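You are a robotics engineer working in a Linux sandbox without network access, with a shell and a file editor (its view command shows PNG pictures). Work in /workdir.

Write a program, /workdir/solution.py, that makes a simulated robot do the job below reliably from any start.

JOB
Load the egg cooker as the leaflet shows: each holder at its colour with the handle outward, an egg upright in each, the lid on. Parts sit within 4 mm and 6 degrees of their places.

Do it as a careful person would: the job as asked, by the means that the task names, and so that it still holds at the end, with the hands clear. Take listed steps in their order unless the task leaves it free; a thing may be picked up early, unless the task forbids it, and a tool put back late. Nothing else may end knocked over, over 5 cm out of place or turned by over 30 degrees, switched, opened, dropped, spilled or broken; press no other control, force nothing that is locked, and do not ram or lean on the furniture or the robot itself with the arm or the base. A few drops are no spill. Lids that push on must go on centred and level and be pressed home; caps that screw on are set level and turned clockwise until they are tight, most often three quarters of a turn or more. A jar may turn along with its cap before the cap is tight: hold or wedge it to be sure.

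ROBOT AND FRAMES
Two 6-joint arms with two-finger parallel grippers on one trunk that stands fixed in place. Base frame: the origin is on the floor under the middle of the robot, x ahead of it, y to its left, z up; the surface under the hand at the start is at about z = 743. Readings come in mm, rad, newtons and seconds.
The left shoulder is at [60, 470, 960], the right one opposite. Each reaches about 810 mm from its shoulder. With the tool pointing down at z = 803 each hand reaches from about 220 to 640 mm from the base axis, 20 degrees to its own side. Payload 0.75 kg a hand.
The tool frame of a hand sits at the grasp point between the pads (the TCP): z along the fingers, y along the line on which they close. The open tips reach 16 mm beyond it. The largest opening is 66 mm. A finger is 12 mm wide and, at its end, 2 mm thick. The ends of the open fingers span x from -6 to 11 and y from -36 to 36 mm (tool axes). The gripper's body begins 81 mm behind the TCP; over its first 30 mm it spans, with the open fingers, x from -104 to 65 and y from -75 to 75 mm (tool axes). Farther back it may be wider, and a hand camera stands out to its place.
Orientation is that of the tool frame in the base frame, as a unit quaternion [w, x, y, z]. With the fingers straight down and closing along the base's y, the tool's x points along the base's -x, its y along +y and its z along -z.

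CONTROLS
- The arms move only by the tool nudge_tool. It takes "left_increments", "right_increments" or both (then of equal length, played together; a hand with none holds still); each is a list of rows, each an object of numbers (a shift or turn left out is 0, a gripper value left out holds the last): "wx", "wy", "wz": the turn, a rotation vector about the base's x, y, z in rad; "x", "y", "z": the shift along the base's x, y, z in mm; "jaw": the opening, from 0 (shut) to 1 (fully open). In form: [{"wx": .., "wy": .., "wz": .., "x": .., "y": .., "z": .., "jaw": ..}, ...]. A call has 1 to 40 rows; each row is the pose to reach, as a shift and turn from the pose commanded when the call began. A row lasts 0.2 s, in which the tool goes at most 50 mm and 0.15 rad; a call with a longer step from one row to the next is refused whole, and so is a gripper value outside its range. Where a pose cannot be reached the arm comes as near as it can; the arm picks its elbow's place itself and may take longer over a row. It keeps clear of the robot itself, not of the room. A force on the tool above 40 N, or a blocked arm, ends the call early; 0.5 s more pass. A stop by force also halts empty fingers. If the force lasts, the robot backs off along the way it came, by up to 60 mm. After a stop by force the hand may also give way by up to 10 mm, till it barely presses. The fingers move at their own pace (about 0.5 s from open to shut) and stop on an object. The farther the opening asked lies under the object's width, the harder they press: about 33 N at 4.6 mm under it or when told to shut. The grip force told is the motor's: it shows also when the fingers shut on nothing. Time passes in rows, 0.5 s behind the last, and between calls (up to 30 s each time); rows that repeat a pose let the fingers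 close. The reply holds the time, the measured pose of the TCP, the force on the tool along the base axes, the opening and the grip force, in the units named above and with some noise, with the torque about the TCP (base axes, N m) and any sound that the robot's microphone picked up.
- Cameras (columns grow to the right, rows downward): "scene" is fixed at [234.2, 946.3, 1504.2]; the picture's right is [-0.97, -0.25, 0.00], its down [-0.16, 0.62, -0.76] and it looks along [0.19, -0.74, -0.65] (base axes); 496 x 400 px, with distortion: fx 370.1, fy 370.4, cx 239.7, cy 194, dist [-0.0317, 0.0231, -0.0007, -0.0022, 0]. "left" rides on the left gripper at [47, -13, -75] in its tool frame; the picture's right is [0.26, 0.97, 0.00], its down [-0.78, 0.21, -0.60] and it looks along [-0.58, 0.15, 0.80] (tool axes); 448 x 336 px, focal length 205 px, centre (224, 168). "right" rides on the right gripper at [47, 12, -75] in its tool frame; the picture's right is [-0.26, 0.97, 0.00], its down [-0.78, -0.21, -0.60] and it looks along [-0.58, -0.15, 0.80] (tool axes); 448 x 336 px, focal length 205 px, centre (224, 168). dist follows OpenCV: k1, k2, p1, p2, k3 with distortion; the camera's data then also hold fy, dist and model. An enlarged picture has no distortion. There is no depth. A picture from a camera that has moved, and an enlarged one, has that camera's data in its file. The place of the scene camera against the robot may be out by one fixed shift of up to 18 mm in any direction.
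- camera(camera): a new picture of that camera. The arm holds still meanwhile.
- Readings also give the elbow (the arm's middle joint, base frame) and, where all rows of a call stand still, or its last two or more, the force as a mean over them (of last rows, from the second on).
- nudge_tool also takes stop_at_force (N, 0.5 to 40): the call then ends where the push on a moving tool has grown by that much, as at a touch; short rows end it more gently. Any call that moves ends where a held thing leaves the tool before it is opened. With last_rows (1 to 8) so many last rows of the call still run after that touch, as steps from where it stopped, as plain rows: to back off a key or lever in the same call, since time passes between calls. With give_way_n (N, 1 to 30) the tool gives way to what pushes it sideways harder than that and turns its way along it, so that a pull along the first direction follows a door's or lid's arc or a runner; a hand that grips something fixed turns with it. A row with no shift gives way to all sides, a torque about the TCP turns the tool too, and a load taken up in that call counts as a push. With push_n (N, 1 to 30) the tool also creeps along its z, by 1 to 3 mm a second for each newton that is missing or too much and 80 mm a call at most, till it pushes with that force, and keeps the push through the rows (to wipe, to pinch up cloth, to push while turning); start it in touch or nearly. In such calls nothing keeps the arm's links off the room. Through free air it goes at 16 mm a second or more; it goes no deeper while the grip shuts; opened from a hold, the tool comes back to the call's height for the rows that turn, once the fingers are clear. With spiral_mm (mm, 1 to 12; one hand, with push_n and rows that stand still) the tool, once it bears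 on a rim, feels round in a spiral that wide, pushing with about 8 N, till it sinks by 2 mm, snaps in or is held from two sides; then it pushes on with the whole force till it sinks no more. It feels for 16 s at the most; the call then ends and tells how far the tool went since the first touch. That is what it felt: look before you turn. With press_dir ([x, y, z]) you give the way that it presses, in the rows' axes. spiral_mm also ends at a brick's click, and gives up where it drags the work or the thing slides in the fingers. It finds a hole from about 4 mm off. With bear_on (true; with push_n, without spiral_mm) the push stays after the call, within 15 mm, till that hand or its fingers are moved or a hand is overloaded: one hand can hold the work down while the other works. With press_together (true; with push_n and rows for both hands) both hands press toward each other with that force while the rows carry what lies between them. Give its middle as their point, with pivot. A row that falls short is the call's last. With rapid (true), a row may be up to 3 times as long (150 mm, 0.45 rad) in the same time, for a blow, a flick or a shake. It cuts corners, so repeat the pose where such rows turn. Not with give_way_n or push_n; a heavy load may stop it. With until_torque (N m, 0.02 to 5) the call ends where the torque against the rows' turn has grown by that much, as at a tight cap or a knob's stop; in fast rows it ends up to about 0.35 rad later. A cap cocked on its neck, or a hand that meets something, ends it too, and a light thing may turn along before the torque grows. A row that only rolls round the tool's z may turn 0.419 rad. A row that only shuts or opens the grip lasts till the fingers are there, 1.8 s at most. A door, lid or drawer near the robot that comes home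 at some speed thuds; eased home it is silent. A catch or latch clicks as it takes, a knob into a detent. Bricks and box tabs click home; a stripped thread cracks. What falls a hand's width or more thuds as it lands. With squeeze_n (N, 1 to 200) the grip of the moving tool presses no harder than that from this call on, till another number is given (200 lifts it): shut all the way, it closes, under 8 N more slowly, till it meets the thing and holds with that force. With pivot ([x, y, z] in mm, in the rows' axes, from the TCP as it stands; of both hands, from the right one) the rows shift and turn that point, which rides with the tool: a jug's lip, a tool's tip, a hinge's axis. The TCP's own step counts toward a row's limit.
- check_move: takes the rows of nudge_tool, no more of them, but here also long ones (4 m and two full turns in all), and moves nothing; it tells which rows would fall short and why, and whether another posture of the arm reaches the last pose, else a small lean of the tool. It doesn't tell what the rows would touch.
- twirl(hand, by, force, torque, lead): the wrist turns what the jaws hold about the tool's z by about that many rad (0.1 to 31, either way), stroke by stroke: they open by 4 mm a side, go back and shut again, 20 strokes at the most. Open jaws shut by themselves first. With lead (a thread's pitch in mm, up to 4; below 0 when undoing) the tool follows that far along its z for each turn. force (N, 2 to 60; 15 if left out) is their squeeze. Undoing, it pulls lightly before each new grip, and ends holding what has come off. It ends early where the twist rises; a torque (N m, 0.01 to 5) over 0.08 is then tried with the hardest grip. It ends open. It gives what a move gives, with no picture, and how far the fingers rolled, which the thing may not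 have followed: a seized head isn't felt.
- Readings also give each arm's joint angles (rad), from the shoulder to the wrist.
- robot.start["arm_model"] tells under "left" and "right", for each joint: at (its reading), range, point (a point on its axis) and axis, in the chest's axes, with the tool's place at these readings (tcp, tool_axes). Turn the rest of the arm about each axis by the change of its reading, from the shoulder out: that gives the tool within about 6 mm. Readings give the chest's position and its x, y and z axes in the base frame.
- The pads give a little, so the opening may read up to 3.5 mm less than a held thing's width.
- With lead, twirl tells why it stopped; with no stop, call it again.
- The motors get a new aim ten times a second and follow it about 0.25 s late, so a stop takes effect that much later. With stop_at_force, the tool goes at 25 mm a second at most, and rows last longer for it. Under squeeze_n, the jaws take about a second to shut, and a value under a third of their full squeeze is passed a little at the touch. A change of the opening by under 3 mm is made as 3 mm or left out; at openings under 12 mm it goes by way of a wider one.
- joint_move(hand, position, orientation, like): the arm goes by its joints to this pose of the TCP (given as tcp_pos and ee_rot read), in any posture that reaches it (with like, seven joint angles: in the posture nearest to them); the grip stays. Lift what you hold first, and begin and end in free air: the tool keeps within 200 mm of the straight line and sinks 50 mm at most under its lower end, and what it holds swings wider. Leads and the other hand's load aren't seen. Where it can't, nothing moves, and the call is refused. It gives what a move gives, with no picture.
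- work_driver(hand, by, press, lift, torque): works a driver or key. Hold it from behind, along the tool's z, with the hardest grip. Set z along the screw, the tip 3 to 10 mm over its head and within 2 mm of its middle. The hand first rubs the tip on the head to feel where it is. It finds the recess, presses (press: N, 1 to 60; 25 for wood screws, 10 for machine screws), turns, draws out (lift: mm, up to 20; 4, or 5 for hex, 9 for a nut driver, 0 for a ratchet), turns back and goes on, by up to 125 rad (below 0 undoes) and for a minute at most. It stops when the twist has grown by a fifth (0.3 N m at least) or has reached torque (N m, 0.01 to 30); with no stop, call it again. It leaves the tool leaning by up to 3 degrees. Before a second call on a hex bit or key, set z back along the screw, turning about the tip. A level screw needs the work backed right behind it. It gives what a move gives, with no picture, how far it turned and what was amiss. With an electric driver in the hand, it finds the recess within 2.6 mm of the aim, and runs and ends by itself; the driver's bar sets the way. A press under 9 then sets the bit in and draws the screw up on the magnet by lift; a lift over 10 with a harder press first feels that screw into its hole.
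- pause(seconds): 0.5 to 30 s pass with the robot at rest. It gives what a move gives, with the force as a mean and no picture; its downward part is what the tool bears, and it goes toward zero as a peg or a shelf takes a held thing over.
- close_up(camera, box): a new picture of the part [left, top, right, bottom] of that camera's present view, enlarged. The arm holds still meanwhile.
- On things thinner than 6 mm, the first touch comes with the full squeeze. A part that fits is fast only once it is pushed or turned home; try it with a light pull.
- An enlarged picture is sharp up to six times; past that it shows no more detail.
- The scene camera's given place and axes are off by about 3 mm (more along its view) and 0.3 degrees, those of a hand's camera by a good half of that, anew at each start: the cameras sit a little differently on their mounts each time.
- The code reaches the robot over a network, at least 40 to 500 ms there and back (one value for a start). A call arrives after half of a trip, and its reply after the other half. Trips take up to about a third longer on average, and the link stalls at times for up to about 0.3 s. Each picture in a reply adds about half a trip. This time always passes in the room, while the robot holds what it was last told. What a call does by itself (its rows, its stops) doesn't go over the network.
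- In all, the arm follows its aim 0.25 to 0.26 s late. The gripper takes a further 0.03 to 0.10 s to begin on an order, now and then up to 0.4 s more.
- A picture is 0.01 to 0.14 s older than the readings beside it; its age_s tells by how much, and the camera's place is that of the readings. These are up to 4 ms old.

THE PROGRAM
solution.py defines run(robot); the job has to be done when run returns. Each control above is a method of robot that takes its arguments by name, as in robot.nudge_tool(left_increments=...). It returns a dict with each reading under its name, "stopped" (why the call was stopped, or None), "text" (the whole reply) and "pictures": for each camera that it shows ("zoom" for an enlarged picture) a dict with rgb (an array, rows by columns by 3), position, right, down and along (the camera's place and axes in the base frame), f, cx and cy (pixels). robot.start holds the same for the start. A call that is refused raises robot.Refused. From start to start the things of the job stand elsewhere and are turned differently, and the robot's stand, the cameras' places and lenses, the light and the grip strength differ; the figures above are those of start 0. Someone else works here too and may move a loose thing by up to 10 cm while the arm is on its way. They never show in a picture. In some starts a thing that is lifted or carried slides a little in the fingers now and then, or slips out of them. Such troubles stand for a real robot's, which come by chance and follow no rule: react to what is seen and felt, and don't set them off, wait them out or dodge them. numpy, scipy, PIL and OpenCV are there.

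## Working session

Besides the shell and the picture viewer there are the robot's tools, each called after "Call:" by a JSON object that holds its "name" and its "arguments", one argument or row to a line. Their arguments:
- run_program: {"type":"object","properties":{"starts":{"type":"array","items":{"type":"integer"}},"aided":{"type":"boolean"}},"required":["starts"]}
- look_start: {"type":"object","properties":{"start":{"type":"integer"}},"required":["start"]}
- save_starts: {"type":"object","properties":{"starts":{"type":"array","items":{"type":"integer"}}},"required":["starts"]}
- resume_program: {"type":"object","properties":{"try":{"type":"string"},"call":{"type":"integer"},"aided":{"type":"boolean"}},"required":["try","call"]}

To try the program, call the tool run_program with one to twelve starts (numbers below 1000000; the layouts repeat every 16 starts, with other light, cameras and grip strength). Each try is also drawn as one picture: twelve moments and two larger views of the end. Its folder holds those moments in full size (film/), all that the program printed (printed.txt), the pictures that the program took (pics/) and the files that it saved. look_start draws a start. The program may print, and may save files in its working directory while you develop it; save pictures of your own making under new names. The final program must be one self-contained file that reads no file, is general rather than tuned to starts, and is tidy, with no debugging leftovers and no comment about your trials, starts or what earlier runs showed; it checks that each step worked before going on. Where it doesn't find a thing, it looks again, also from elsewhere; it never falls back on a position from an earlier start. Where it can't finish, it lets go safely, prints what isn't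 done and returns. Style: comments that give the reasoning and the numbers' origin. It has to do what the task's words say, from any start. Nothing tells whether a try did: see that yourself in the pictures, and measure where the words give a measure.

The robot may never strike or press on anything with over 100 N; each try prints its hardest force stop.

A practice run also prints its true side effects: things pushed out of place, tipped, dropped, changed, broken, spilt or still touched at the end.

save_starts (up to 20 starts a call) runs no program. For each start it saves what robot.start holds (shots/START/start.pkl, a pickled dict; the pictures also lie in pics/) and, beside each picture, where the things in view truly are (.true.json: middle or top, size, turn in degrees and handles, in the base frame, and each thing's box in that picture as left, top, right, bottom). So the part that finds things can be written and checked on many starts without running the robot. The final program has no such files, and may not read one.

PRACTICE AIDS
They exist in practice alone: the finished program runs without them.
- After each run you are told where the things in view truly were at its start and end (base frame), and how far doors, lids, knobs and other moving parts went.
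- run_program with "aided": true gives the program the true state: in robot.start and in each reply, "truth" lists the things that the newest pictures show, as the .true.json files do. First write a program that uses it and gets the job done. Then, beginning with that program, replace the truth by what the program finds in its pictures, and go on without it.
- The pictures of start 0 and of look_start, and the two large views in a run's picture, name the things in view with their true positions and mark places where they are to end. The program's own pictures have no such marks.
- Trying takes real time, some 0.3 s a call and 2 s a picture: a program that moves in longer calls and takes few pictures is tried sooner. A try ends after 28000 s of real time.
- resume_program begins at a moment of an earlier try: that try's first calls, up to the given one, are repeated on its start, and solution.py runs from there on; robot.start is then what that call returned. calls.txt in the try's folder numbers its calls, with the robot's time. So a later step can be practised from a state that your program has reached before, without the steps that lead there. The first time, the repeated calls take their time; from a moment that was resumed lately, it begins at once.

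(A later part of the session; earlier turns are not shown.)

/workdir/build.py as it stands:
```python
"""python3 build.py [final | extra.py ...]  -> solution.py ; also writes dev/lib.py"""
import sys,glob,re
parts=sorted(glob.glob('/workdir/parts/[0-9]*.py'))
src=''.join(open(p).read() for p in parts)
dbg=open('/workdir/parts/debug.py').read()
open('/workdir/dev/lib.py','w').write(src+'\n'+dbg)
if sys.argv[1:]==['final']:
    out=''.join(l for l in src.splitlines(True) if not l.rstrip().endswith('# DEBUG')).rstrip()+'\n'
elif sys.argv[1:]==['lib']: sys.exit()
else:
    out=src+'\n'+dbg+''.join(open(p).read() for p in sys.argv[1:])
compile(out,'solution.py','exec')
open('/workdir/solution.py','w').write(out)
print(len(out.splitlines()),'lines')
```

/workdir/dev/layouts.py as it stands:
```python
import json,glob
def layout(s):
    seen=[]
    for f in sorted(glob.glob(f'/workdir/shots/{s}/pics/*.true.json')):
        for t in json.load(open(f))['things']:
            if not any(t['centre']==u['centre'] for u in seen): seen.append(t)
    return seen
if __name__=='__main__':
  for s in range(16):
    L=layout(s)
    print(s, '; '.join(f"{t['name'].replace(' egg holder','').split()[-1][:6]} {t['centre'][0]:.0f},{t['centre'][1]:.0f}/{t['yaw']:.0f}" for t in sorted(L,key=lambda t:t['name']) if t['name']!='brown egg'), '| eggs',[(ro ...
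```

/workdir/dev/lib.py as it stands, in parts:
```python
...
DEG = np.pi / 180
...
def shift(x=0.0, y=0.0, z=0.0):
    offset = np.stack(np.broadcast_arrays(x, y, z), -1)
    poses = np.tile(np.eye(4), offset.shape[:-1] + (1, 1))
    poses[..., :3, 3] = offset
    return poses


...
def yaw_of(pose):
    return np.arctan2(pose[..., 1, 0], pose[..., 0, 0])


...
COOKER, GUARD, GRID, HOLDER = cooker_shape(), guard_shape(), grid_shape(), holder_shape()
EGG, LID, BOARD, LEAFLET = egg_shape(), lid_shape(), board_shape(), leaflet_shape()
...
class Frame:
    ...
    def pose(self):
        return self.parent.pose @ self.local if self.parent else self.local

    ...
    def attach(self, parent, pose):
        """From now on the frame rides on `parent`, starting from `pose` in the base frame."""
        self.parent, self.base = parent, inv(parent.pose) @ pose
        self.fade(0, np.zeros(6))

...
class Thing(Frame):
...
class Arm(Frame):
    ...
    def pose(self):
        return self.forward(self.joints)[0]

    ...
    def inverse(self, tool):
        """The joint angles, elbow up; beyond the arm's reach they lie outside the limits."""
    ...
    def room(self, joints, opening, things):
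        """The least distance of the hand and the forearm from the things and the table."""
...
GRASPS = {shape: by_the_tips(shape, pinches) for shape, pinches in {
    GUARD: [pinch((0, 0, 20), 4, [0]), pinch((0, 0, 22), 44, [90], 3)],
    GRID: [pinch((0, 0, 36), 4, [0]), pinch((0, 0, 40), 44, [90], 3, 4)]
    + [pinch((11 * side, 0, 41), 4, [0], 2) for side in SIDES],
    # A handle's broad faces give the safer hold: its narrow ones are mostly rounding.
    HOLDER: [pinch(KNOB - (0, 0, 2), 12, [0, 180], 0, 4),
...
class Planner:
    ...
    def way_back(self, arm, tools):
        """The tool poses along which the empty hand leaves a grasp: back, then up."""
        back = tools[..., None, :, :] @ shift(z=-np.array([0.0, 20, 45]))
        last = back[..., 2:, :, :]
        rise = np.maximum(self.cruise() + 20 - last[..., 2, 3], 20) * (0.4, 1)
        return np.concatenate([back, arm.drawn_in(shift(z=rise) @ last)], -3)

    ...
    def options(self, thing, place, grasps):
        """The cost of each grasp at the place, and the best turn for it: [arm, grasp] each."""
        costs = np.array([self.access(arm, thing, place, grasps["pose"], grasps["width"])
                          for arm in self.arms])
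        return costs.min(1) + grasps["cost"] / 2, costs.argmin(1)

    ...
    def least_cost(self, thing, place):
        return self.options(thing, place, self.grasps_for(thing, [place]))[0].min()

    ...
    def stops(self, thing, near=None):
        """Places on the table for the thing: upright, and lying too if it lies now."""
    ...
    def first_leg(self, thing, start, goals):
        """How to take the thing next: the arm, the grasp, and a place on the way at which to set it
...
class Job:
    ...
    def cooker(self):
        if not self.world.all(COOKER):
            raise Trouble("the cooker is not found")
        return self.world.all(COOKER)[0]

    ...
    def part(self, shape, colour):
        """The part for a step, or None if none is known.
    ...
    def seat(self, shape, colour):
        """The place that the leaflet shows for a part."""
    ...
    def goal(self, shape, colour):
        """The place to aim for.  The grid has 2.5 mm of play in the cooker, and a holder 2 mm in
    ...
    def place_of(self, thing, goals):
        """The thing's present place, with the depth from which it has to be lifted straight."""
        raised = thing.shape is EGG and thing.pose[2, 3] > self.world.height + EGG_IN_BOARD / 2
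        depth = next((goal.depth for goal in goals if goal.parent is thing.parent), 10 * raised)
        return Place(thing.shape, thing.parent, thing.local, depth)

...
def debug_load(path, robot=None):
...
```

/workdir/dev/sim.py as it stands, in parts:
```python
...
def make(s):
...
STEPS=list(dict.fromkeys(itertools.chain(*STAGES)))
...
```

```bash
cd /workdir && grep -v "fit#" runs/056_start300031/log.txt > /tmp/a.txt; grep "cooker \[" /tmp/a.txt; grep "review" /tmp/a.txt | sed -n '1,12p' | cut -c1-150; grep "2767\] review" /tmp/a.txt; grep -n "bring the egg for the green" /tmp/a.txt | head -1; awk '/bring the egg for the green/{c++} c==1' /tmp/a.txt | head -40 | cut -c1-170; tail -32 /tmp/a.txt | cut -c1-170; sed -n 18,45p /tmp/a.txt | cut -c1-170
```

```text
[20] found cooker [580.   31.7 803.4] 0
[171] cooker [581.2  34.9 748.3] -90.62827392802778 [10. 10.  9. 10. 10.  8.] [3 4 5 0 1 2]
[297] review the element guard inf None
[475] review the element guard 0.64 [-1.8 -1.9  0.2  0.1  0.  -0. ]
[636] review the holder grid 0.62 [ 0.9 -2.3 -0.  -0.  -0.  -0. ]
[707] review the holder grid 0.16 [-0.1  0.6 -0.1 -0.  -0.  -0.1]
[1159] review the holder for the black mark 0.48 [-0.1 -1.9  0.4  0.  -0.  -0.8]
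[1159] review the holder for the white mark 0.41 [ 1.6 -0.2  0.1 -0.   0.  -0.8]
[1159] review the holder for the blue mark 0.27 [-0.2  1.   0.2  0.   0.  -0.7]
[1500] review the holder for the black mark 0.5 [ 0.2 -1.9  0.5  0.  -0.  -0.5]
[1500] review the holder for the white mark 0.36 [ 1.2 -0.7  0.4  0.   0.  -0.4]
[1500] review the holder for the blue mark 0.19 [-0.2 -0.5  0.6  0.  -0.  -0.1]
[1500] review the holder for the green mark 0.15 [-0.5 -0.2  0.2 -0.   0.  -0.3]
[1500] review the holder for the yellow mark 0.26 [-1.  -0.4  0.2 -0.   0.  -0.3]
[2767] review the holder for the black mark 0.23 [-0.6  0.4  0.5 -0.1 -0.  -0.3]
[2767] review the holder for the white mark 0.28 [-0.5 -0.9  0.5  0.   0.   0.3]
[2767] review the holder for the blue mark 0.44 [ 0.5 -1.5  0.7  0.   0.   0.6]
[2767] review the holder for the green mark 0.46 [ 0.9 -1.6  0.2 -0.1  0.  -0.5]
[2767] review the holder for the yellow mark 0.51 [ 0.  -2.   0.3 -0.   0.   0.2]
[2767] review the holder for the red mark 0.65 [-1.3 -2.2  0.4 -0.1 -0.1 -0.2]
[2767] review the egg for the black mark 0.38 [ 0.   0.4  1.5  0.1  1.1 -0. ]
[2767] review the egg for the white mark 0.42 [-0.1  0.3  1.7  0.3 -0.1  0. ]
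[2767] review the egg for the blue mark 0.54 [-0.1  0.2  1.3  1.4  2.9 -0. ]
[2767] review the egg for the green mark 1.23 [-0.8  0.6  2.   0.8 -7.4  0.1]
[2767] review the egg for the yellow mark 0.45 [ 0.1  0.5  1.7  0.1  1.4 -0. ]
[2767] review the egg for the red mark 0.65 [-0.3  0.3  1.5  1.8 -3.5  0.1]
375:[1925] bring the egg for the green mark 6.0 False
[1925] bring the egg for the green mark 6.0 False
saved 21 t = 1925.2
[1925] plan egg take [inf 0.1] leave [ inf 18.9] -> right 23.0 goal lean/roll [-30.   0.] w 40.55 tips [-2.5  0.  33.8] 6
[1972] bend 161 at grasp [-1.1 -0.   0.1 -0.  -0.1 -0.3]
[1976] closed 40.2 [ 0.3  0.1  0.3 -0.   0.1 -0.4] 
[1980] in hand True 40.2 [-0.4  0.2 -0.7  0.2  0.2 -0.3] 
[1980] put costs 15.768535599933609
[1986] in hand True 40.2 [-1.3  0.3 -0.7  0.3  1.7 -0.2] 
[1986] put costs 15.349359470185538
[1992] in hand False 40.2 [-1.2  0.3 -0.7  0.3  1.7 -0.2] 
[1997] hover [ 0.7  0.2 11.3  0.2  0.1  0. ]
[2010] hover [ 0.4 -1.   2.2 -0.2 -0.3  0. ]
[2011] hover [-0.5 -0.2  0.5 -0.1  0.4 -0. ]
[2011] before release 
[2019] left True [-0.8  0.7 -3.3 -3.9 -5.  -0.2] 
[2019] bring the egg for the yellow mark 0.0 False
saved 22 t = 2018.9
[2019] plan egg take [inf 0.3] leave [7.7 inf] -> right 15.0 [275. -45.] lean/roll [6. 0.] w 43.0 tips [-0.5  0.  19.5] 6
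[2057] bend 69 at grasp [ 0.2  0.2 -0.6  0.  -0.  -0.1]
[2061] closed 41.4 [ 0.6 -0.4 -1.1  0.2  0.  -0.1] 
[2066] in hand True 41.4 [-1.2  0.4 -1.6  0.2  0.1 -0.2] 
[2066] put costs 0.03131969258497897
[2072] in hand True 41.4 [-1.3  0.4 -1.7  0.2  0.2 -0.1] 
[2072] put costs 0.030782957992547336
[2079] in hand True 41.4 [-1.4  0.5 -1.9  0.3  0.3 -0.2] 
[2081] hover [ 0.8  0.3  5.1 -0.   0.1  0. ]
[2081] hover [ 0.8  0.3  5.1 -0.   0.1  0. ]
[2083] down 1.5 [ 0.8 -0.3  0.9 -0.3  0.1  0. ] [-0.4, -0.5, 3.6]
[2083] before release 
[2092] left True [ 0.4  0.2  0.1 -0.7 -0.3 -0. ] 
saved 23 t = 2091.6
[2092] plan egg take [0.1 0. ] leave [7.7 inf] -> left 12.2 goal lean/roll [-24.  -3.] w 40.5725 tips [-2.   0.2 34.1] 6
[2142] bend 136 at grasp [-0.   0.4  0.3  0.1 -0.   0. ]
[2146] closed 40.8 [ 0.5  0.4  0.6  0.1 -0.   0.5] 
[2150] in hand True 40.8 [ 0.5 -0.2  0.9  0.1 -0.2  0.6] 
[2150] put costs 4.444180182494628
[2155] in hand True 40.8 [ 0.3 -0.1  0.7  0.5  0.   0.6] 
[2155] put costs 5.783014540594052
[2161] in hand False 40.8 [ 0.3 -0.1  0.7  0.5  0.   0.6] 
[2166] hover [ 0.3  0.4 12.   0.2 -0.1  0. ]
[2839] hover [ 0.3 -0.4 53.3 -0.1 -0.1 -0. ]
[2841] down 36 [-1.9 -0.1 34.  -0.2  0.2  0.2] [1.3, -0.2, 0.6]
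[2841] in hand True 21.0 [  5.3   1.2   1.1   4.1 -15.3  -0. ] 
[2844] down 6 [-2.   0.3  7.4 -0.2  0.   0.1] [-2.6, 3.4, 6.2]
      send left t=2851.6 rows=2 tcp=[575.8  48.9 889.5] F=[-1.7, 0.4, -0.2] w=21.0 g=24.4 ['stopped in row 2 (left hand): the force on the tool passed its limit at 45 N (
[2852] TROUBLE the left arm did not finish its move: stopped in row 2 (left hand): the force on the tool passed its limit at 45 N (the readings are from after the stop); 
[2858] in hand True 21.0 [  5.6   1.4   0.9   4.8 -16.5  -0.3] 
[2952] forget lid [269.6  -6.5 750. ]
[2962] search [270.   -5.2 770.5] ['lid']
[2988] found lid [262.5  -8.  766.6] 0
[3021] absent holder grid 0.73 282
[3041] review the lid inf None
[3041] bring the lid 0.0 False
saved 32 t = 3041.3
[3041] plan lid take [0.1 0. ] leave [0.8 1.1] -> left 1.2 goal lean/roll [36.  0.] w 22.0 tips [-2.  -1.2 20.8] 1
[3064] bend 162 at grasp [-1.  -0.   0.   0.  -0.2 -0. ]
[3067] closed 21.0 [-0.9 -0.2  0.6  0.1 -0.   0.2] 
[3072] in hand True 21.0 [-1.2 -0.8  1.3 -0.4  0.3  0. ] 
[3072] put costs 0.2399665697978837
[3076] in hand True 21.0 [-1.2 -0.8  1.2 -0.6  0.2  0.1] 
[3076] put costs 0.21484493768905844
[3082] in hand True 21.0 [-1.2 -0.8  1.2 -0.7  0.3  0.2] 
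[3098] hover [ 0.  -0.8 52.6 -0.   0.2 -0.2]
[3100] down 36 [-0.4 -1.8 33.7 -0.3  0.2 -0.1] [1.9, -1.3, 0.8]
[3100] in hand True 21.0 [-1.3 -0.8  1.1 -0.5  0.2  0.2] 
[3103] down 6 [ 0.1 -0.2  5.4 -0.2  0.1 -0.1] [1.6, -0.9, 1.9]
[3103] hover [ 0.1 -0.2  5.4 -0.2  0.1 -0.1]
[3104] down 0 [ 1.4  0.8  3.6  0.2 -0.4 -0.1] [1.0, -1.2, 3.2]
[3106] press 2.5 [ 1.5  0.7  1.3  0.4 -0.7  0. ] [0.0, -2.2, 4.2]
[3106] before release 
[3114] left True [-0.8  1.9  1.   0.7 -0.3  0.5] 
[3136] review the lid 0.55 [-0.9  1.8  0.9  1.1 -0.4  0.6]
[20] found white holder [726.5 -96.  803.6] 0
[171] cooker [581.2  34.9 748.3] -90.62827392802778 [10. 10.  9. 10. 10.  8.] [3 4 5 0 1 2]
saved 0 t = 171.2
[171] bring the element guard 0.0 False
saved 1 t = 171.2
[171] plan element guard take [ 0. inf] leave [19.3  inf] -> left 23.7 [380. 315.] lean/roll [-0.  0.] w 4.0 tips [ 0.  0. 20.] 31
[184] bend 186 at grasp [ 0.6  0.9  0.  -0.2  0.1 -0.1]
[187] closed 3.6 [ 0.9  0.5  0.7 -0.1  0.2 -0.1] 
[191] in hand True 3.6 [-1.5  0.1  0.4 -0.2  0.2  0. ] 
[191] put costs 0.01865270196292888
[194] in hand True 3.6 [-1.4  0.1  0.6 -0.2  0.5 -0.1] 
[194] put costs 0.011308827539275045
[200] in hand True 3.6 [-1.4  0.1  0.4 -0.4  0.3 -0. ] 
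[206] hover [-0.3  0.2  4.9  0.3  0.2 -0.2]
[206] hover [-0.3  0.2  4.9  0.3  0.2 -0.2]
[207] down 0 [ 0.1  0.2  0.9  0.2  0.1 -0.1] [0.9, -0.2, 2.5]
[208] press 2.5 [-0.1  0.7  0.5  0.1 -0.   0. ] [0.6, -0.4, 10.6]
[208] before release 
[216] left True [ 0.2  0.5  0.1 -0.  -0.   0.1] 
saved 2 t = 216.5
[216] no way [ 0. inf] [inf inf]
[216] TROUBLE no hand can bring the element guard to its place
[297] review the element guard inf None
[297] bring the element guard 0.0 False
saved 3 t = 297.4
[297] plan element guard take [ 0. inf] leave [20.2  inf] -> left 22.1 goal lean/roll [36.  0.] w 44.0 tips [ 0.  0. 22.] 1
[323] bend 226 at grasp [-0.5  0.4 -0.1 -0.1 -0.2  0.1]
[326] closed 43.6 [-0.2  0.6 -0.1 -0.2 -0.1  0.5] 
```

View /workdir/runs/056_start300031/film.png

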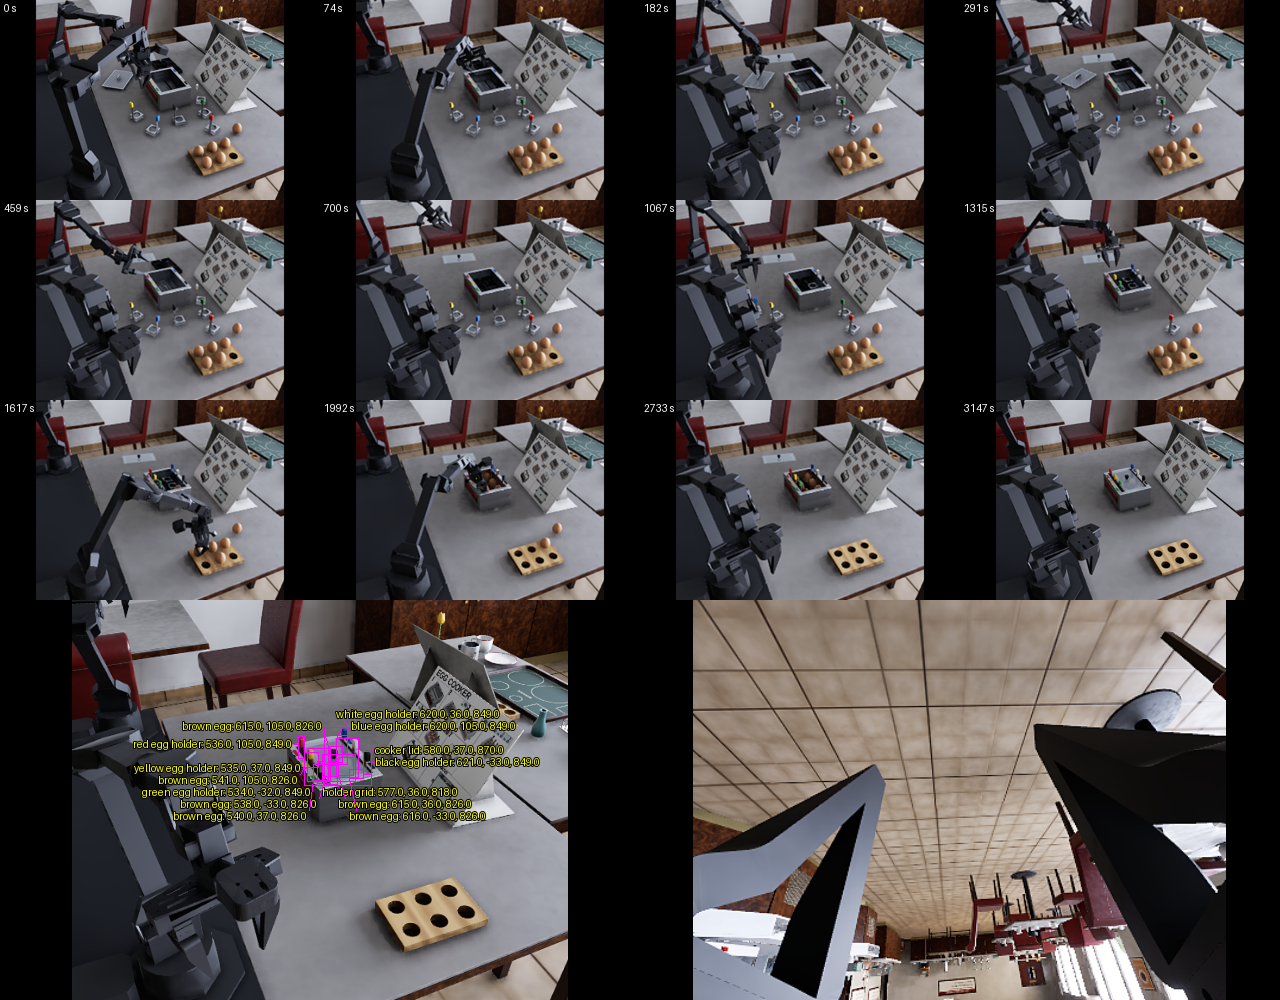

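```bash
cd /workdir && python3 build.py lib && cat > dev/fit4.py <<'EOF'
from sim import *
ks = sorted(K)[int(sys.argv[1])::2]
seen = {}
for s in ks:
    try: job = make(s)
    except Exception as e: continue
    key = tuple(np.round(job.cooker.pose[:2, 3] / 6)) + (s % 16,)
    if key not in seen:
        pl = job.planner; out = []
        for st in STEPS[:8]:
            t = job.part(*st); g = job.goal(*st)
            if not t:
                t = Thing(st[0], job.world.table, np.eye(4)); job.world.things.append(t)
                if st[1]: t.votes[st[1]] = 1
            t.attach(g.parent, g.pose @ shift(y=-1.0 * (st[0] is HOLDER)))
        for st in STEPS[8:14]:
            t = job.part(*st)
            if not t: t = Thing(EGG, job.world.table, shift(300, -500, 748)); job.world.things.append(t)
            g = job.goal(*st); c = pl.least_cost(t, g)
            if g.drop or c > 8: out.append(f'{st[1]} {c:.0f} d{g.drop:.0f}')
            t.attach(g.parent, g.rest)
        seen[key] = out
    if seen[key]: print(s, s % 16, job.cooker.pose[:2, 3], round(yaw_of(job.cooker.pose) / DEG), *seen[key], flush=True)
print('done', len(ks), len(seen))
EOF
cd dev && export OMP_NUM_THREADS=1 && (timeout 1500 python3 fit4.py 0 > /tmp/f0.txt 2>&1 & timeout 1500 python3 fit4.py 1 > /tmp/f1.txt 2>&1; wait); cat /tmp/f0.txt /tmp/f1.txt | sort -k2,2n -k3
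```

```text
Still running in the background as job /tmp/bash_jobs.1000/94103ae20ac9 (pid 17852).
```

```bash
cd /workdir && grep -v "fit#" runs/056_start50002/log.txt > /tmp/a.txt; grep -E "rak|TROUBLE|bring|plan|found egg|forget|dragged|hook" /tmp/a.txt | cut -c1-150 | sed -n 1,110p
```

```text
[20] found egg board [ 627.2 -351.8  759.7] 0
[20] found egg [ 818.  -300.7  778.5] 0
[20] found egg [ 822.9 -366.7  778.5] 0
[20] found egg [ 625.7 -383.5  784.6] 0
[20] found egg [ 630.3 -317.5  784.7] 0
[20] found egg [ 559.6 -378.9  784.7] 0
[20] found egg [ 564.3 -312.7  784.8] 0
[168] bring the element guard 0.0 False
[168] plan element guard take [ 0. inf] leave [2.5 inf] -> left 4.3 goal lean/roll [30.  0.] w 44.0 tips [ 0.  0. 22.] 1
[312] raking holder grid 3.056128845685496
[312] rake holder grid 5 egg [ 824.5 -381.6  777.8]
[353] raking yellow holder 2.7675873240881903
[353] raking black holder 2.7675873240881903
[353] raking green holder 2.7675873240881903
[353] raking red holder 2.7675873240881903
[353] raking white holder 2.7675873240881903
[353] raking blue holder 2.7675873240881903
[353] rake yellow holder 5 holder grid [830.1 375.3 774.6]
[353] plan yellow holder take [0.4 0.1] leave [0.4 inf] -> left 0.8 goal lean/roll [-24.   0.] w 12.0 tips [-1.6 29.  95.3] 1
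[415] hook  
[423] dragged -2.75976374920765  
[482] forget holder grid [710.5 384.1 748.8]
[482] TROUBLE the holder grid is not where the rake should have left it
[606] raking holder grid inf
[606] rake egg 0 egg [ 819.8 -315.5  778.3]
[606] plan egg take [inf 0.4] leave [inf 0.4] -> right 0.8 goal lean/roll [6. 0.] w 43.0 tips [-0.5  0.  19.5] 1
[684] raking holder grid inf
[684] rake red holder 0 egg [ 819.2 -315.6  778.5]
[684] plan red holder take [inf 0.4] leave [inf 0.5] -> right 0.9 goal lean/roll [-30.   0.] w 12.0 tips [ 2.  29.  95.5] 1
[753] raking holder grid inf
[753] rake egg 0 egg [ 819.1 -315.9  778.4]
[753] plan egg take [inf 0.1] leave [inf 0.1] -> right 0.3 goal lean/roll [6. 0.] w 43.0 tips [-0.5  0.  19.5] 1
[829] raking holder grid inf
[829] rake egg 0 egg [ 818.9 -315.9  778.4]
[829] plan egg take [inf 0.1] leave [inf 0.1] -> right 0.1 goal lean/roll [-0.  0.] w 43.0 tips [ 0.   0.  19.5] 1
[904] raking holder grid inf
[904] rake green holder 0 egg [ 818.7 -315.5  778.2]
[904] plan green holder take [inf 1.2] leave [inf 1.2] -> right 2.4 goal lean/roll [-30.   0.] w 18.0 tips [-0.  27.  95.5] 1
[974] raking holder grid inf
[974] TROUBLE no hand can get at the egg
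[1214] raking holder grid 3.599901258333163
[1214] rake holder grid 6 egg [ 823.4 -381.6  778.2]
[1214] plan holder grid take [3.7 inf] leave [inf 0.6] -> left 10.8 [335. -45.] lean/roll [36.  0.] w 16.0 tips [35. 37. 14.] 31
[1294] plan holder grid take [0.3 0. ] leave [inf 0.6] -> right 1.1 goal lean/roll [-36.   0.] w 4.0 tips [ 0.  0. 36.] 1
[1351] hook  
[1362] dragged -4.035407048262073  
[1404] forget egg [ 750.6 -487.8  749.1]
[1415] found egg [ 751.7 -487.7  768.6] 91
[1846] raking holder grid 3.663796647706123
[1846] rake holder grid 6 egg [ 818.8 -315.9  777.5]
[1846] plan holder grid take [0.1 0.1] leave [inf 1.2] -> right 1.6 goal lean/roll [-36.   0.] w 4.0 tips [ 0.  0. 36.] 1
[1859] forget holder grid [334.   -0.2 747.8]
[1859] TROUBLE the holder grid is no longer where it was
[2236] bring the holder grid 0.0 False
[2236] plan holder grid take [0.5 0.1] leave [2.1 inf] -> left 4.0 goal lean/roll [30.  0.] w 44.0 tips [-0.  -2.  36.5] 1
[2390] bring the holder for the black mark 0.0 False
[2390] plan black holder take [inf 0.2] leave [10.6 23.5] -> right 16.6 [320.   0.] lean/roll [-0.  0.] w 12.0 tips [-0. 29. 95.] 61
[2448] plan black holder take [0.4 0.1] leave [10.6 24.9] -> left 13.8 goal lean/roll [-60.   0.] w 20.0 tips [ 2.  33.8 98. ] 1
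[2521] bring the holder for the white mark 0.0 False
[2521] plan white holder take [inf 0.5] leave [6.8 inf] -> right 11.6 [320.   0.] lean/roll [24.  0.] w 12.0 tips [-1.6 29.  95.3] 61
[2588] plan white holder take [0.2 0.1] leave [6.8 inf] -> left 8.3 goal lean/roll [48.  0.] w 18.0 tips [ 0.  32.  96.3] 1
[2661] bring the holder for the blue mark 0.0 False
[2661] plan blue holder take [inf  0.] leave [5.8 inf] -> right 9.8 [320.   0.] lean/roll [-0.  0.] w 12.0 tips [ 0. 29. 95.] 61
[2728] plan blue holder take [0.2 0.1] leave [5.8 inf] -> left 7.3 goal lean/roll [-42.   0.] w 18.0 tips [ 0.  31.7 96. ] 1
[2814] bring the holder for the green mark 0.0 False
[2814] plan green holder take [inf  0.] leave [1.4 2.2] -> right 4.0 goal lean/roll [-54.   0.] w 18.0 tips [-0.  25.8 96.6] 1
[2881] bring the holder for the yellow mark 0.0 False
[2881] plan yellow holder take [ 0. inf] leave [ 0.5 18.9] -> left 0.7 goal lean/roll [-24.   0.] w 12.0 tips [-1.6 29.  95.3] 1
[2945] bring the holder for the red mark 0.0 False
[2945] plan red holder take [2.6 0. ] leave [0.2 inf] -> right 3.1 [320.   0.] lean/roll [6. 0.] w 12.0 tips [ 0.4 29.  95. ] 2
[3010] plan red holder take [0.1 0.1] leave [0.2 inf] -> left 0.4 goal lean/roll [6. 0.] w 12.0 tips [-0.4 29.  95. ] 1
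[3097] bring the egg for the black mark 6.0 False
[3097] plan egg take [inf  0.] leave [20.6  inf] -> right 28.9 [305.   0.] lean/roll [-0.  0.] w 43.0 tips [ 0.   0.  19.5] 6
[3163] plan egg take [0.1 0.1] leave [21.6  inf] -> left 27.9 goal lean/roll [-48.   0.] w 39.3875 tips [-4.3  0.  34.1] 6
[3246] bring the egg for the white mark 0.0 False
[3246] plan egg take [inf 0.4] leave [8.4 inf] -> right 15.0 [305.   0.] lean/roll [30.  0.] w 43.0 tips [-2.5  0.  20.2] 66
[3318] plan egg take [0.1 0.1] leave [9.4 inf] -> left 12.7 goal lean/roll [30.  3.] w 42.5725 tips [ 1.5 -0.1 30.1] 1
[3371] TROUBLE the egg does not fit its place as it is held
[3555] bring the egg for the blue mark 0.0 False
[3593] TROUBLE no hand can get at the egg
[3756] bring the egg for the green mark 6.0 False
[3756] plan egg take [inf  0.] leave [12.7  inf] -> right 20.6 [245. -45.] lean/roll [-0.  0.] w 43.0 tips [ 0.   0.  19.5] 6
[3790] TROUBLE the right arm did not finish its move: right hand out of reach, approached as far as the arm can
[3955] bring the egg for the yellow mark 0.0 False
[3955] plan egg take [inf  0.] leave [5.5 inf] -> right 9.5 [245. -45.] lean/roll [-0.  0.] w 43.0 tips [ 0.   0.  19.5] 6
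[4030] plan egg take [0.1 0. ] leave [4.9 inf] -> left 6.4 goal lean/roll [-18.   0.] w 42.55 tips [-0.9  0.  30.4] 1
[4100] bring the egg for the red mark 6.0 False
[4100] plan egg take [0.9 0. ] leave [8.7 inf] -> right 15.9 [245. -45.] lean/roll [-0.  0.] w 43.0 tips [ 0.   0.  19.5] 6
[4176] plan egg take [0.1 0. ] leave [8.6 inf] -> left 13.1 goal lean/roll [-11.9   6. ] w 41.5775 tips [-0.9 -0.4 32.9] 6
[4284] bring the egg for the white mark 0.0 False
[4284] plan egg take [0.1 0.1] leave [10.2  inf] -> left 12.5 goal lean/roll [-29.8  -6. ] w 43.0 tips [ 1.  -0.2 23.8] 1
[4342] bring the egg for the blue mark 0.0 False
[4378] TROUBLE no hand can get at the egg
[4440] bring the egg for the green mark 6.0 False
[4440] plan egg take [inf  0.] leave [14.3  inf] -> right 21.3 [290.   0.] lean/roll [-0.  0.] w 43.0 tips [ 0.   0.  19.5] 6
[4464] TROUBLE the right arm did not finish its move: right hand out of reach, approached as far as the arm can
[4529] bring the egg for the yellow mark 0.0 [-0.2 -0.1  2.5 -3.6 -0.6 -0. ]
[4529] plan egg take [2.2 inf] leave [4.1 inf] -> left 7.5 goal lean/roll [-18.   0.] w 41.4875 tips [-1.3  0.  32.8] 1
[4609] bring the egg for the blue mark 0.0 False
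[4641] TROUBLE no hand can get at the egg
[4704] bring the egg for the green mark 6.0 False
[4704] plan egg take [inf  0.] leave [14.8  inf] -> right 20.5 [290.   0.] lean/roll [-0.  0.] w 43.0 tips [ 0.   0.  19.5] 6
[4727] TROUBLE the right arm did not finish its move: right hand out of reach, approached as far as the arm can
[4790] bring the egg for the red mark 3.0 [-0.   0.1  1.4  1.7 -5.9  0.1]
[4790] plan egg take [10.2  inf] leave [9.8 inf] -> left 21.8 goal lean/roll [-18.   3.] w 39.410000000000004 tips [-1.8 -0.3 35.7] 1
[4876] bring the egg for the blue mark 0.0 False
[4909] TROUBLE no hand can get at the egg
[4971] bring the egg for the green mark 6.0 False
[4971] plan egg take [inf  0.] leave [15. inf] -> right 20.1 [290.   0.] lean/roll [-0.  0.] w 43.0 tips [ 0.   0.  19.5] 6
[4994] TROUBLE the right arm did not finish its move: right hand out of reach, approached as far as the arm can
```

```bash
cd /workdir && grep -B8 -A3 "\[3790\] TROUBLE\|\[4464\] TROUBLE" runs/056_start50002/log.txt | cut -c1-330; grep -A22 "\[423\] dragged" runs/056_start50002/log.txt | cut -c1-150; grep -A14 "\[482\] TROUBLE" runs/056_start50002/log.txt | cut -c1-150; cat /tmp/f0.txt /tmp/f1.txt | sort -k2,2n -k3
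```

```text
saved 27 t = 3555.0
[3593] TROUBLE no hand can get at the egg
[3756] bring the egg for the green mark 6.0 False
saved 28 t = 3756.2
[3756] plan egg take [inf  0.] leave [12.7  inf] -> right 20.6 [245. -45.] lean/roll [-0.  0.] w 43.0 tips [ 0.   0.  19.5] 6
   fit#427 right egg: q=1.00 hits=64 step=[0.1 0.3 0.8] [-0.  0. -0.] s=0
   fit#428 right egg: q=1.00 hits=64 step=[-0.2  0.4  1. ] [-0.1  0.   0. ] s=2
      send right t=3790.0 rows=2 tcp=[ 245.2 -422.5  809.7] F=[1.3, -0.6, 2.4] w=65.5 g=0.1 ["right hand out of reach, approached as far as the arm can: row 2 (row 2: the arm would meet the robot's body; short by 5.0 mm and 0.0 rad)"]
[3790] TROUBLE the right arm did not finish its move: right hand out of reach, approached as far as the arm can
[3955] bring the egg for the yellow mark 0.0 False
saved 29 t = 3954.9
[3955] plan egg take [inf  0.] leave [5.5 inf] -> right 9.5 [245. -45.] lean/roll [-0.  0.] w 43.0 tips [ 0.   0.  19.5] 6
--
saved 34 t = 4342.1
[4378] TROUBLE no hand can get at the egg
[4440] bring the egg for the green mark 6.0 False
saved 35 t = 4440.4
[4440] plan egg take [inf  0.] leave [14.3  inf] -> right 21.3 [290.   0.] lean/roll [-0.  0.] w 43.0 tips [ 0.   0.  19.5] 6
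   fit#490 right egg: q=0.98 hits=63 step=[0.7 0.5 0.4] [ 0. -0.  0.] s=1
   fit#491 right egg: q=1.00 hits=64 step=[ 0.  -0.3  0.8] [-0. -0.  0.] s=1
      send right t=4464.4 rows=2 tcp=[ 245.1 -421.4  809.7] F=[0.6, -0.7, 2.4] w=65.9 g=0.1 ["right hand out of reach, approached as far as the arm can: row 2 (row 2: the arm would meet the robot's body; short by 5.0 mm and 0.0 rad)"]
[4464] TROUBLE the right arm did not finish its move: right hand out of reach, approached as far as the arm can
[4529] bring the egg for the yellow mark 0.0 [-0.2 -0.1  2.5 -3.6 -0.6 -0. ]
saved 36 t = 4529.0
[4529] plan egg take [2.2 inf] leave [4.1 inf] -> left 7.5 goal lean/roll [-18.   0.] w 41.4875 tips [-1.3  0.  32.8] 1
[423] dragged -2.75976374920765  
[426] absent holder grid 0.72 327
   fit#50 left yellow holder: q=0.54 hits=58 step=[ 1.4  1.5 -1. ] [ 0.8 -1.2 -0.1] s=13
   fit#51 left yellow holder: q=0.69 hits=74 step=[ 1.7  3.  -0.3] [ 2.  -0.9 -0.1] s=2
   fit#52 scene yellow holder: q=0.82 hits=49 step=[-4.5  1.1  3.5] [ 0.1 -0.5 -0.2] s=3
   fit#53 scene yellow holder: q=0.86 hits=51 step=[-4.4  1.1  3.5] [ 0.1 -0.4 -0.2] s=2
[426] in hand True 11.1 [-0.7  2.6 -0.4  1.7 -0.4 -0.3] 
[426] put costs 0.05908249030440185
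   fit#54 left yellow holder: q=0.71 hits=74 step=[ 4.1  0.7 -0.1] [ 0.2 -2.   0.2] s=7
   fit#55 left yellow holder: q=0.73 hits=76 step=[4.5 0.9 0.2] [ 0.1 -3.9  0.7] s=3
   fit#56 scene yellow holder: q=0.88 hits=119 step=[-2.9 -1.2 -3.3] [-0.4  0.8 -0.8] s=12
   fit#57 scene yellow holder: q=0.90 hits=121 step=[-2.8 -1.  -3.4] [-0.2  0.9 -0.5] s=5
[439] in hand True 11.1 [ 2.7  3.  -0.9  1.8 -1.7 -0.3] 
[439] put costs 0.010304077746477297
   fit#58 left yellow holder: q=0.74 hits=78 step=[-0.9 -1.2 -2.3] [-0.4  0.9 -0.1] s=12
   fit#59 left yellow holder: q=0.74 hits=79 step=[-1.  -1.5 -2.5] [-0.6  0.9 -0.3] s=1
   fit#60 scene yellow holder: q=0.91 hits=121 step=[ 1.1  3.5 -1.3] [ 0.  -0.3  0.4] s=4
[445] in hand True 11.1 [ 1.7  1.7 -3.6  1.2 -1.  -0.4] 
[451] hover [ 0.9  0.4  6.2 -0.2 -0.   0.2]
[453] hover [ 0.6  0.2  3.6  0.1 -0.2  0.1]
[454] down 0 [ 0.5  0.4 -0.1  0.  -0.3 -0.2] [-0.9, 0.9, 5.2]
[455] press 2.5 [-0.3  0.2  0.2 -0.1  0.   0.2] [0.4, 0.5, 9.2]
[455] before release 
[482] TROUBLE the holder grid is not where the rake should have left it
   fit#67 scene holder grid: q=0.83 hits=292 step=[ 1.3 -0.9 -1.1] [ 0.2 -0.1 -0.1] s=2
[495] found holder grid [797.6 384.3 775.3] 0
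[606] raking holder grid inf
[606] rake egg 0 egg [ 819.8 -315.5  778.3]
saved 4 t = 606.1
[606] plan egg take [inf 0.4] leave [inf 0.4] -> right 0.8 goal lean/roll [6. 0.] w 43.0 tips [-0.5  0.  19.5] 1
   fit#68 right egg: q=0.98 hits=63 step=[-0.1 -0.1  0.8] [ 0.  -0.   0.1] s=1
   fit#69 right egg: q=0.98 hits=63 step=[-0.2 -0.   0.8] [ 0.  -0.1 -0.1] s=2
   fit#70 right egg: q=0.97 hits=62 step=[ 0.1 -0.1  1.4] [ 0.  -0.1 -0.1] s=2
[633] bend 77 at grasp [ 0.  -0.3 -0.3  0.   0.1  0.1]
[637] closed 41.8 [ 0.  -0.2  0.5 -0.   0.2  0.2] 
   fit#71 right egg: q=1.00 hits=41 step=[0.5 0.3 0.3] [ 0.3  0.2 -0.1] s=0
[641] in hand True 41.8 [0.2 0.2 0.6 0.2 0.3 0.1] 
   fit#72 right egg: q=1.00 hits=41 step=[0.1 0.  0.2] [ 0.1 -0.  -0. ] s=0
18 2 [554.8 140. ] -92 green 10 d0
2 2 [554.8 140. ] -92 green 10 d0
19 3 [520.6  65.2] -82 green 9 d6 red 9 d0
3 3 [520.6  65.2] -82 green 9 d6 red 9 d0
7 7 [602.6 148.8] -94 black 10 d0 green 11 d6 red 9 d3
10 10 [556.1 102.3] -103 green 9 d6 red 11 d0
26 10 [556.1 102.3] -103 green 9 d6 red 11 d0
11 11 [559.3 122.4] -93 green 10 d6 red 9 d0
12 12 [558.9 158. ] -94 green 9 d0
28 12 [558.9 158. ] -94 green 9 d0
13 13 [546.5  94.4] -94 green 10 d6 red 9 d0
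14 14 [534.5  49.9] -91 black 9 d3 green 13 d6 red 9 d3
30 14 [534.5  49.9] -91 black 9 d3 green 13 d6 red 9 d3
15 15 [530.5  86.3] -90 green 9 d6 red 9 d0
```

```bash
cd /workdir && grep -v "fit#" runs/056_start500007/log.txt > /tmp/a.txt; grep -E "rake |TROUBLE|bring the egg|plan egg|found egg|forget|dragged|no way|saved" /tmp/a.txt | cut -c1-150 | sed -n 8,80p; grep -n "PEDESTAL" parts/*.py; cat /tmp/f0.txt /tmp/f1.txt | wc -l
```

```text
saved 0 t = 240.5
saved 1 t = 240.5
[356] rake egg 0 egg [ 787.9 -167.7  780.3]
saved 2 t = 355.5
[356] plan egg take [inf 1.7] leave [inf 1.7] -> right 3.4 goal lean/roll [-42.   0.] w 43.0 tips [ 1.3  0.  24. ] 1
[429] rake holder grid 8 egg [ 788.7 -166.9  780.2]
saved 3 t = 429.4
saved 4 t = 496.4
[505] forget holder grid [392.9 525.7 750.6]
[505] TROUBLE the holder grid is no longer where it was
[625] rake holder grid 8 egg [ 788.1 -167.7  780. ]
saved 5 t = 624.7
saved 6 t = 692.8
[758] dragged -8.873327854497347  
[795] forget egg [ 743.1 -372.8  750.8]
[806] found egg [ 724.5 -376.6  770.2] 90
saved 7 t = 1009.6
[1128] rake green holder 2 white holder [757.3 100.2 807.9]
saved 8 t = 1128.0
[1173] dragged -3.600134199049535  
[1230] rake yellow holder 6 white holder [731.   95.6 807.8]
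saved 9 t = 1230.4
[1288] dragged -3.2672350920842064  
saved 10 t = 1327.1
saved 11 t = 1393.4
saved 12 t = 1461.8
saved 13 t = 1518.1
saved 14 t = 1577.2
saved 15 t = 1656.2
saved 16 t = 1701.1
saved 17 t = 1749.0
saved 18 t = 1802.2
[1900] bring the egg for the black mark 0.0 False
saved 19 t = 1900.0
[1900] plan egg take [inf  0.] leave [3.3 inf] -> right 7.4 [290. -60.] lean/roll [-0.  0.] w 43.0 tips [ 0.   0.  19.5] 6
saved 20 t = 1971.9
[1972] plan egg take [0.1 0. ] leave [ 3. inf] -> left 4.5 goal lean/roll [-23.4 -12. ] w 43.36 tips [-0.6  0.3 27.3] 1
[2045] bring the egg for the white mark 0.0 False
saved 21 t = 2044.7
[2045] plan egg take [inf 0.1] leave [ 1. inf] -> right 4.3 [305.   0.] lean/roll [6. 0.] w 43.0 tips [-0.5  0.  19.5] 2
saved 22 t = 2102.8
[2103] plan egg take [0.1 0.1] leave [ 1. inf] -> left 1.6 goal lean/roll [-18.   0.] w 43.0 tips [ 0.6  0.  23.6] 1
[2171] bring the egg for the blue mark 0.0 False
saved 23 t = 2171.1
[2171] plan egg take [inf 0.3] leave [3.9 inf] -> right 8.4 [305.   0.] lean/roll [12.  0.] w 43.0 tips [-1.   0.  19.6] 6
saved 24 t = 2255.9
[2256] plan egg take [0.1 0.1] leave [4.2 inf] -> left 5.8 goal lean/roll [-23.4  12. ] w 43.36 tips [-0.6 -0.3 27.3] 1
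[2326] bring the egg for the green mark 0.0 False
saved 25 t = 2325.7
[2326] plan egg take [inf 0.7] leave [10.3  inf] -> right 15.9 [305.   0.] lean/roll [24.  0.] w 43.0 tips [-2.   0.  19.9] 6
saved 26 t = 2410.3
[2410] plan egg take [0.1 0.1] leave [10.3  inf] -> left 13.5 goal lean/roll [  5.7 -18. ] w 43.81 tips [ 0.2  0.5 27.4] 1
[2476] bring the egg for the yellow mark 0.0 False
saved 27 t = 2476.2
[2476] no way [inf 2.2] [0.9 inf]
[2476] TROUBLE no hand can bring the egg to its place
[2670] bring the egg for the red mark 0.0 False
saved 28 t = 2670.1
[2670] plan egg take [inf  0.] leave [6.4 inf] -> right 10.4 [290.   0.] lean/roll [-0.  0.] w 43.0 tips [ 0.   0.  19.5] 6
saved 29 t = 2734.4
[2734] plan egg take [0.1 0.1] leave [6.4 inf] -> left 7.8 goal lean/roll [ 5.9 12. ] w 43.36 tips [ 0.2 -0.3 27.5] 1
[2796] TROUBLE the egg does not fit its place as it is held
saved 30 t = 3101.3
[3136] bring the egg for the yellow mark 0.0 False
saved 31 t = 3135.8
[3136] no way [inf 2.1] [0.8 inf]
[3136] TROUBLE no hand can bring the egg to its place
[3350] bring the egg for the red mark 0.0 False
saved 32 t = 3349.7
[3350] plan egg take [0.1 0.1] leave [7.5 inf] -> left 8.9 goal lean/roll [ 5.9 12. ] w 43.36 tips [ 0.2 -0.3 27.5] 1
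[3447] bring the egg for the yellow mark 0.0 False
saved 33 t = 3447.4
[3447] no way [inf 2.3] [1.1 inf]
parts/2_shapes.py:247:PEDESTAL = Shape(boxes=[box(75, 0, 105, 605, 775, 835)]
parts/4_belief.py:347:    for shape, pose in [(thing.shape, thing.pose) for thing in things] + [(PEDESTAL, np.eye(4))]:
parts/6_plan.py:104:        under = PEDESTAL.high[0] + 15 - moved(self.pose, shape.corners)[:, 0].min()
15
```

```bash
cd /workdir/dev && cat > fit5.py <<'EOF'
from sim import *
job = debug_load('/workdir/runs/056_start500007/job33.pkl'); pl = job.planner
thing = job.part(EGG, 'yellow'); goal = job.seat(EGG, 'yellow'); start = job.place_of(thing, [goal])
print(thing.pose.round(2))
G = GRASPS[EGG]
c = pl.options(thing, start, G)[0]
for a, g in zip(*np.nonzero(np.isfinite(c))): print('take', a, g, c[a, g].round(1), (G['pose'][g, :3, 2]*100).round())
good = np.isfinite(c)
cg = pl.options(thing, goal, G)[0]
for stop in list(pl.stops(thing))[:27]:
    d = pl.options(thing, stop, G)[0]
    print(stop.pose[:3, 3], stop.pose[:3, 2], np.isfinite(d).sum(1), d[good].min(), [np.flatnonzero(np.isfinite(x))[:12] for x in d])
job = debug_load('/workdir/runs/056_start50002/job28.pkl'); pl = job.planner
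thing = job.part(EGG, 'green'); goal = job.goal(EGG, 'green'); start = job.place_of(thing, [goal])
arm, g, stop = pl.first_leg(thing, start, [goal])
tool = thing.pose @ g['pose']; print(tool.round(2))
j = arm.inverse(pl.way_back(arm, tool)); print(j.round(2).tolist(), arm.room(j, 66, []), arm.room(j, 55, []))
EOF
OMP_NUM_THREADS=1 python3 fit5.py; cat /tmp/f0.txt /tmp/f1.txt | wc -l; ps aux | grep fit4 | head
```

```text
[[  -0.1   -0.5    0.9  701.1]
 [  -0.1   -0.9   -0.5 -361.3]
 [   1.    -0.2    0.   771. ]
 [   0.     0.     0.     1. ]]
15
agent    17857  0.0  0.0   7696  3248 ?        S    00:36   0:00 timeout 1500 python3 fit4.py 0
agent    17858  0.0  0.0   7696  3304 ?        S    00:36   0:00 timeout 1500 python3 fit4.py 1
agent    17945  0.0  0.0   4320  2612 ?        S    00:48   0:00 grep fit4Traceback (most recent call last):
  File "/workdir/dev/fit5.py", line 12, in <module>
    print(stop.pose[:3, 3], stop.pose[:3, 2], np.isfinite(d).sum(1), d[good].min(), [np.flatnonzero(np.isfinite(x))[:12] for x in d])
                                                                     ~~~~~~~~~~~^^
    return umr_minimum(a, axis, None, out, keepdims, initial, where)
ValueError: zero-size array to reduction operation minimum which has no identity
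```

```bash
cd /workdir/dev && sed -i 's/^G = GRASPS\[EGG\]/G = pl.grasps_for(thing, (start, goal))/' fit5.py && OMP_NUM_THREADS=1 python3 fit5.py 2>&1 | cut -c1-220
```

```text
[[  -0.1   -0.5    0.9  701.1]
 [  -0.1   -0.9   -0.5 -361.3]
 [   1.    -0.2    0.   771. ]
 [   0.     0.     0.     1. ]]
take 1 112 2.3 [-91.   0.  41.]
take 1 113 2.3 [91.  0. 41.]
take 1 114 2.4 [-96.   0.  28.]
take 1 115 2.4 [96.  0. 28.]
take 1 116 2.4 [-91.  -8.  40.]
take 1 117 2.4 [91.  8. 40.]
take 1 118 2.5 [-96.   6.  27.]
take 1 119 2.6 [-91.   8.  40.]
take 1 120 2.6 [96. -6. 27.]
take 1 121 2.6 [91. -8. 40.]
take 1 122 2.6 [96.  6. 27.]
take 1 123 2.6 [-99.   0.  14.]
take 1 124 2.9 [-96.  -6.  27.]
take 1 125 2.9 [99.  0. 14.]
take 1 126 3.0 [99.  3. 14.]
take 1 127 3.1 [-99.   3.  14.]
take 1 128 3.1 [91. 17. 37.]
take 1 129 3.1 [-91.   0.  41.]
take 1 130 3.1 [91.  0. 41.]
take 1 131 3.1 [96. 11. 25.]
take 1 132 3.1 [-91.  17.  37.]
take 1 133 3.2 [-96.   0.  28.]
take 1 134 3.2 [ 91. -17.  37.]
take 1 135 3.2 [96.  0. 28.]
take 1 136 3.3 [-96.  11.  25.]
take 1 137 3.3 [91.  8. 40.]
take 1 138 3.3 [-91.   8.  40.]
take 1 139 3.4 [91. -8. 40.]
take 1 140 3.4 [ 96. -11.  25.]
take 1 141 3.4 [96.  6. 27.]
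[305.    0.  750.8] [0. 0. 1.] [105 105] inf [array([ 2,  3,  4,  5,  6,  7,  8,  9, 10, 11, 12, 13]), array([ 2,  3,  4,  5,  6,  7,  8,  9, 10, 11, 12, 13])]
[365.    0.  750.8] [0. 0. 1.] [105 105] inf [array([ 2,  3,  4,  5,  6,  7,  8,  9, 10, 11, 12, 13]), array([ 2,  3,  4,  5,  6,  7,  8,  9, 10, 11, 12, 13])]
[290.  -60.  750.8] [0. 0. 1.] [105 105] inf [array([ 2,  3,  4,  5,  6,  7,  8,  9, 10, 11, 12, 13]), array([ 2,  3,  4,  5,  6,  7,  8,  9, 10, 11, 12, 13])]
[ 425.  -255.   750.8] [0. 0. 1.] [  0 105] inf [array([], dtype=int64), array([ 2,  3,  4,  5,  6,  7,  8,  9, 10, 11, 12, 13])]
[ 440.  -195.   750.8] [0. 0. 1.] [  0 105] inf [array([], dtype=int64), array([ 2,  3,  4,  5,  6,  7,  8,  9, 10, 11, 12, 13])]
[[   0.9    0.5   -0.   317.1]
 [   0.5   -0.9    0.  -391.9]
 [  -0.    -0.    -1.   784.7]
 [   0.     0.     0.     1. ]]
[[0.28, 0.2, 2.42, 0.02, 0.53, 2.88], [0.28, 0.13, 2.41, 0.02, 0.61, 2.88], [0.27, 0.05, 2.39, 0.02, 0.71, 2.88], [0.27, -0.08, 2.34, 0.02, 0.9, 2.89], [0.27, -0.22, 2.2, 0.01, 1.17, 2.89]] [19.6 25.  25.  25.  25. ] [19
```

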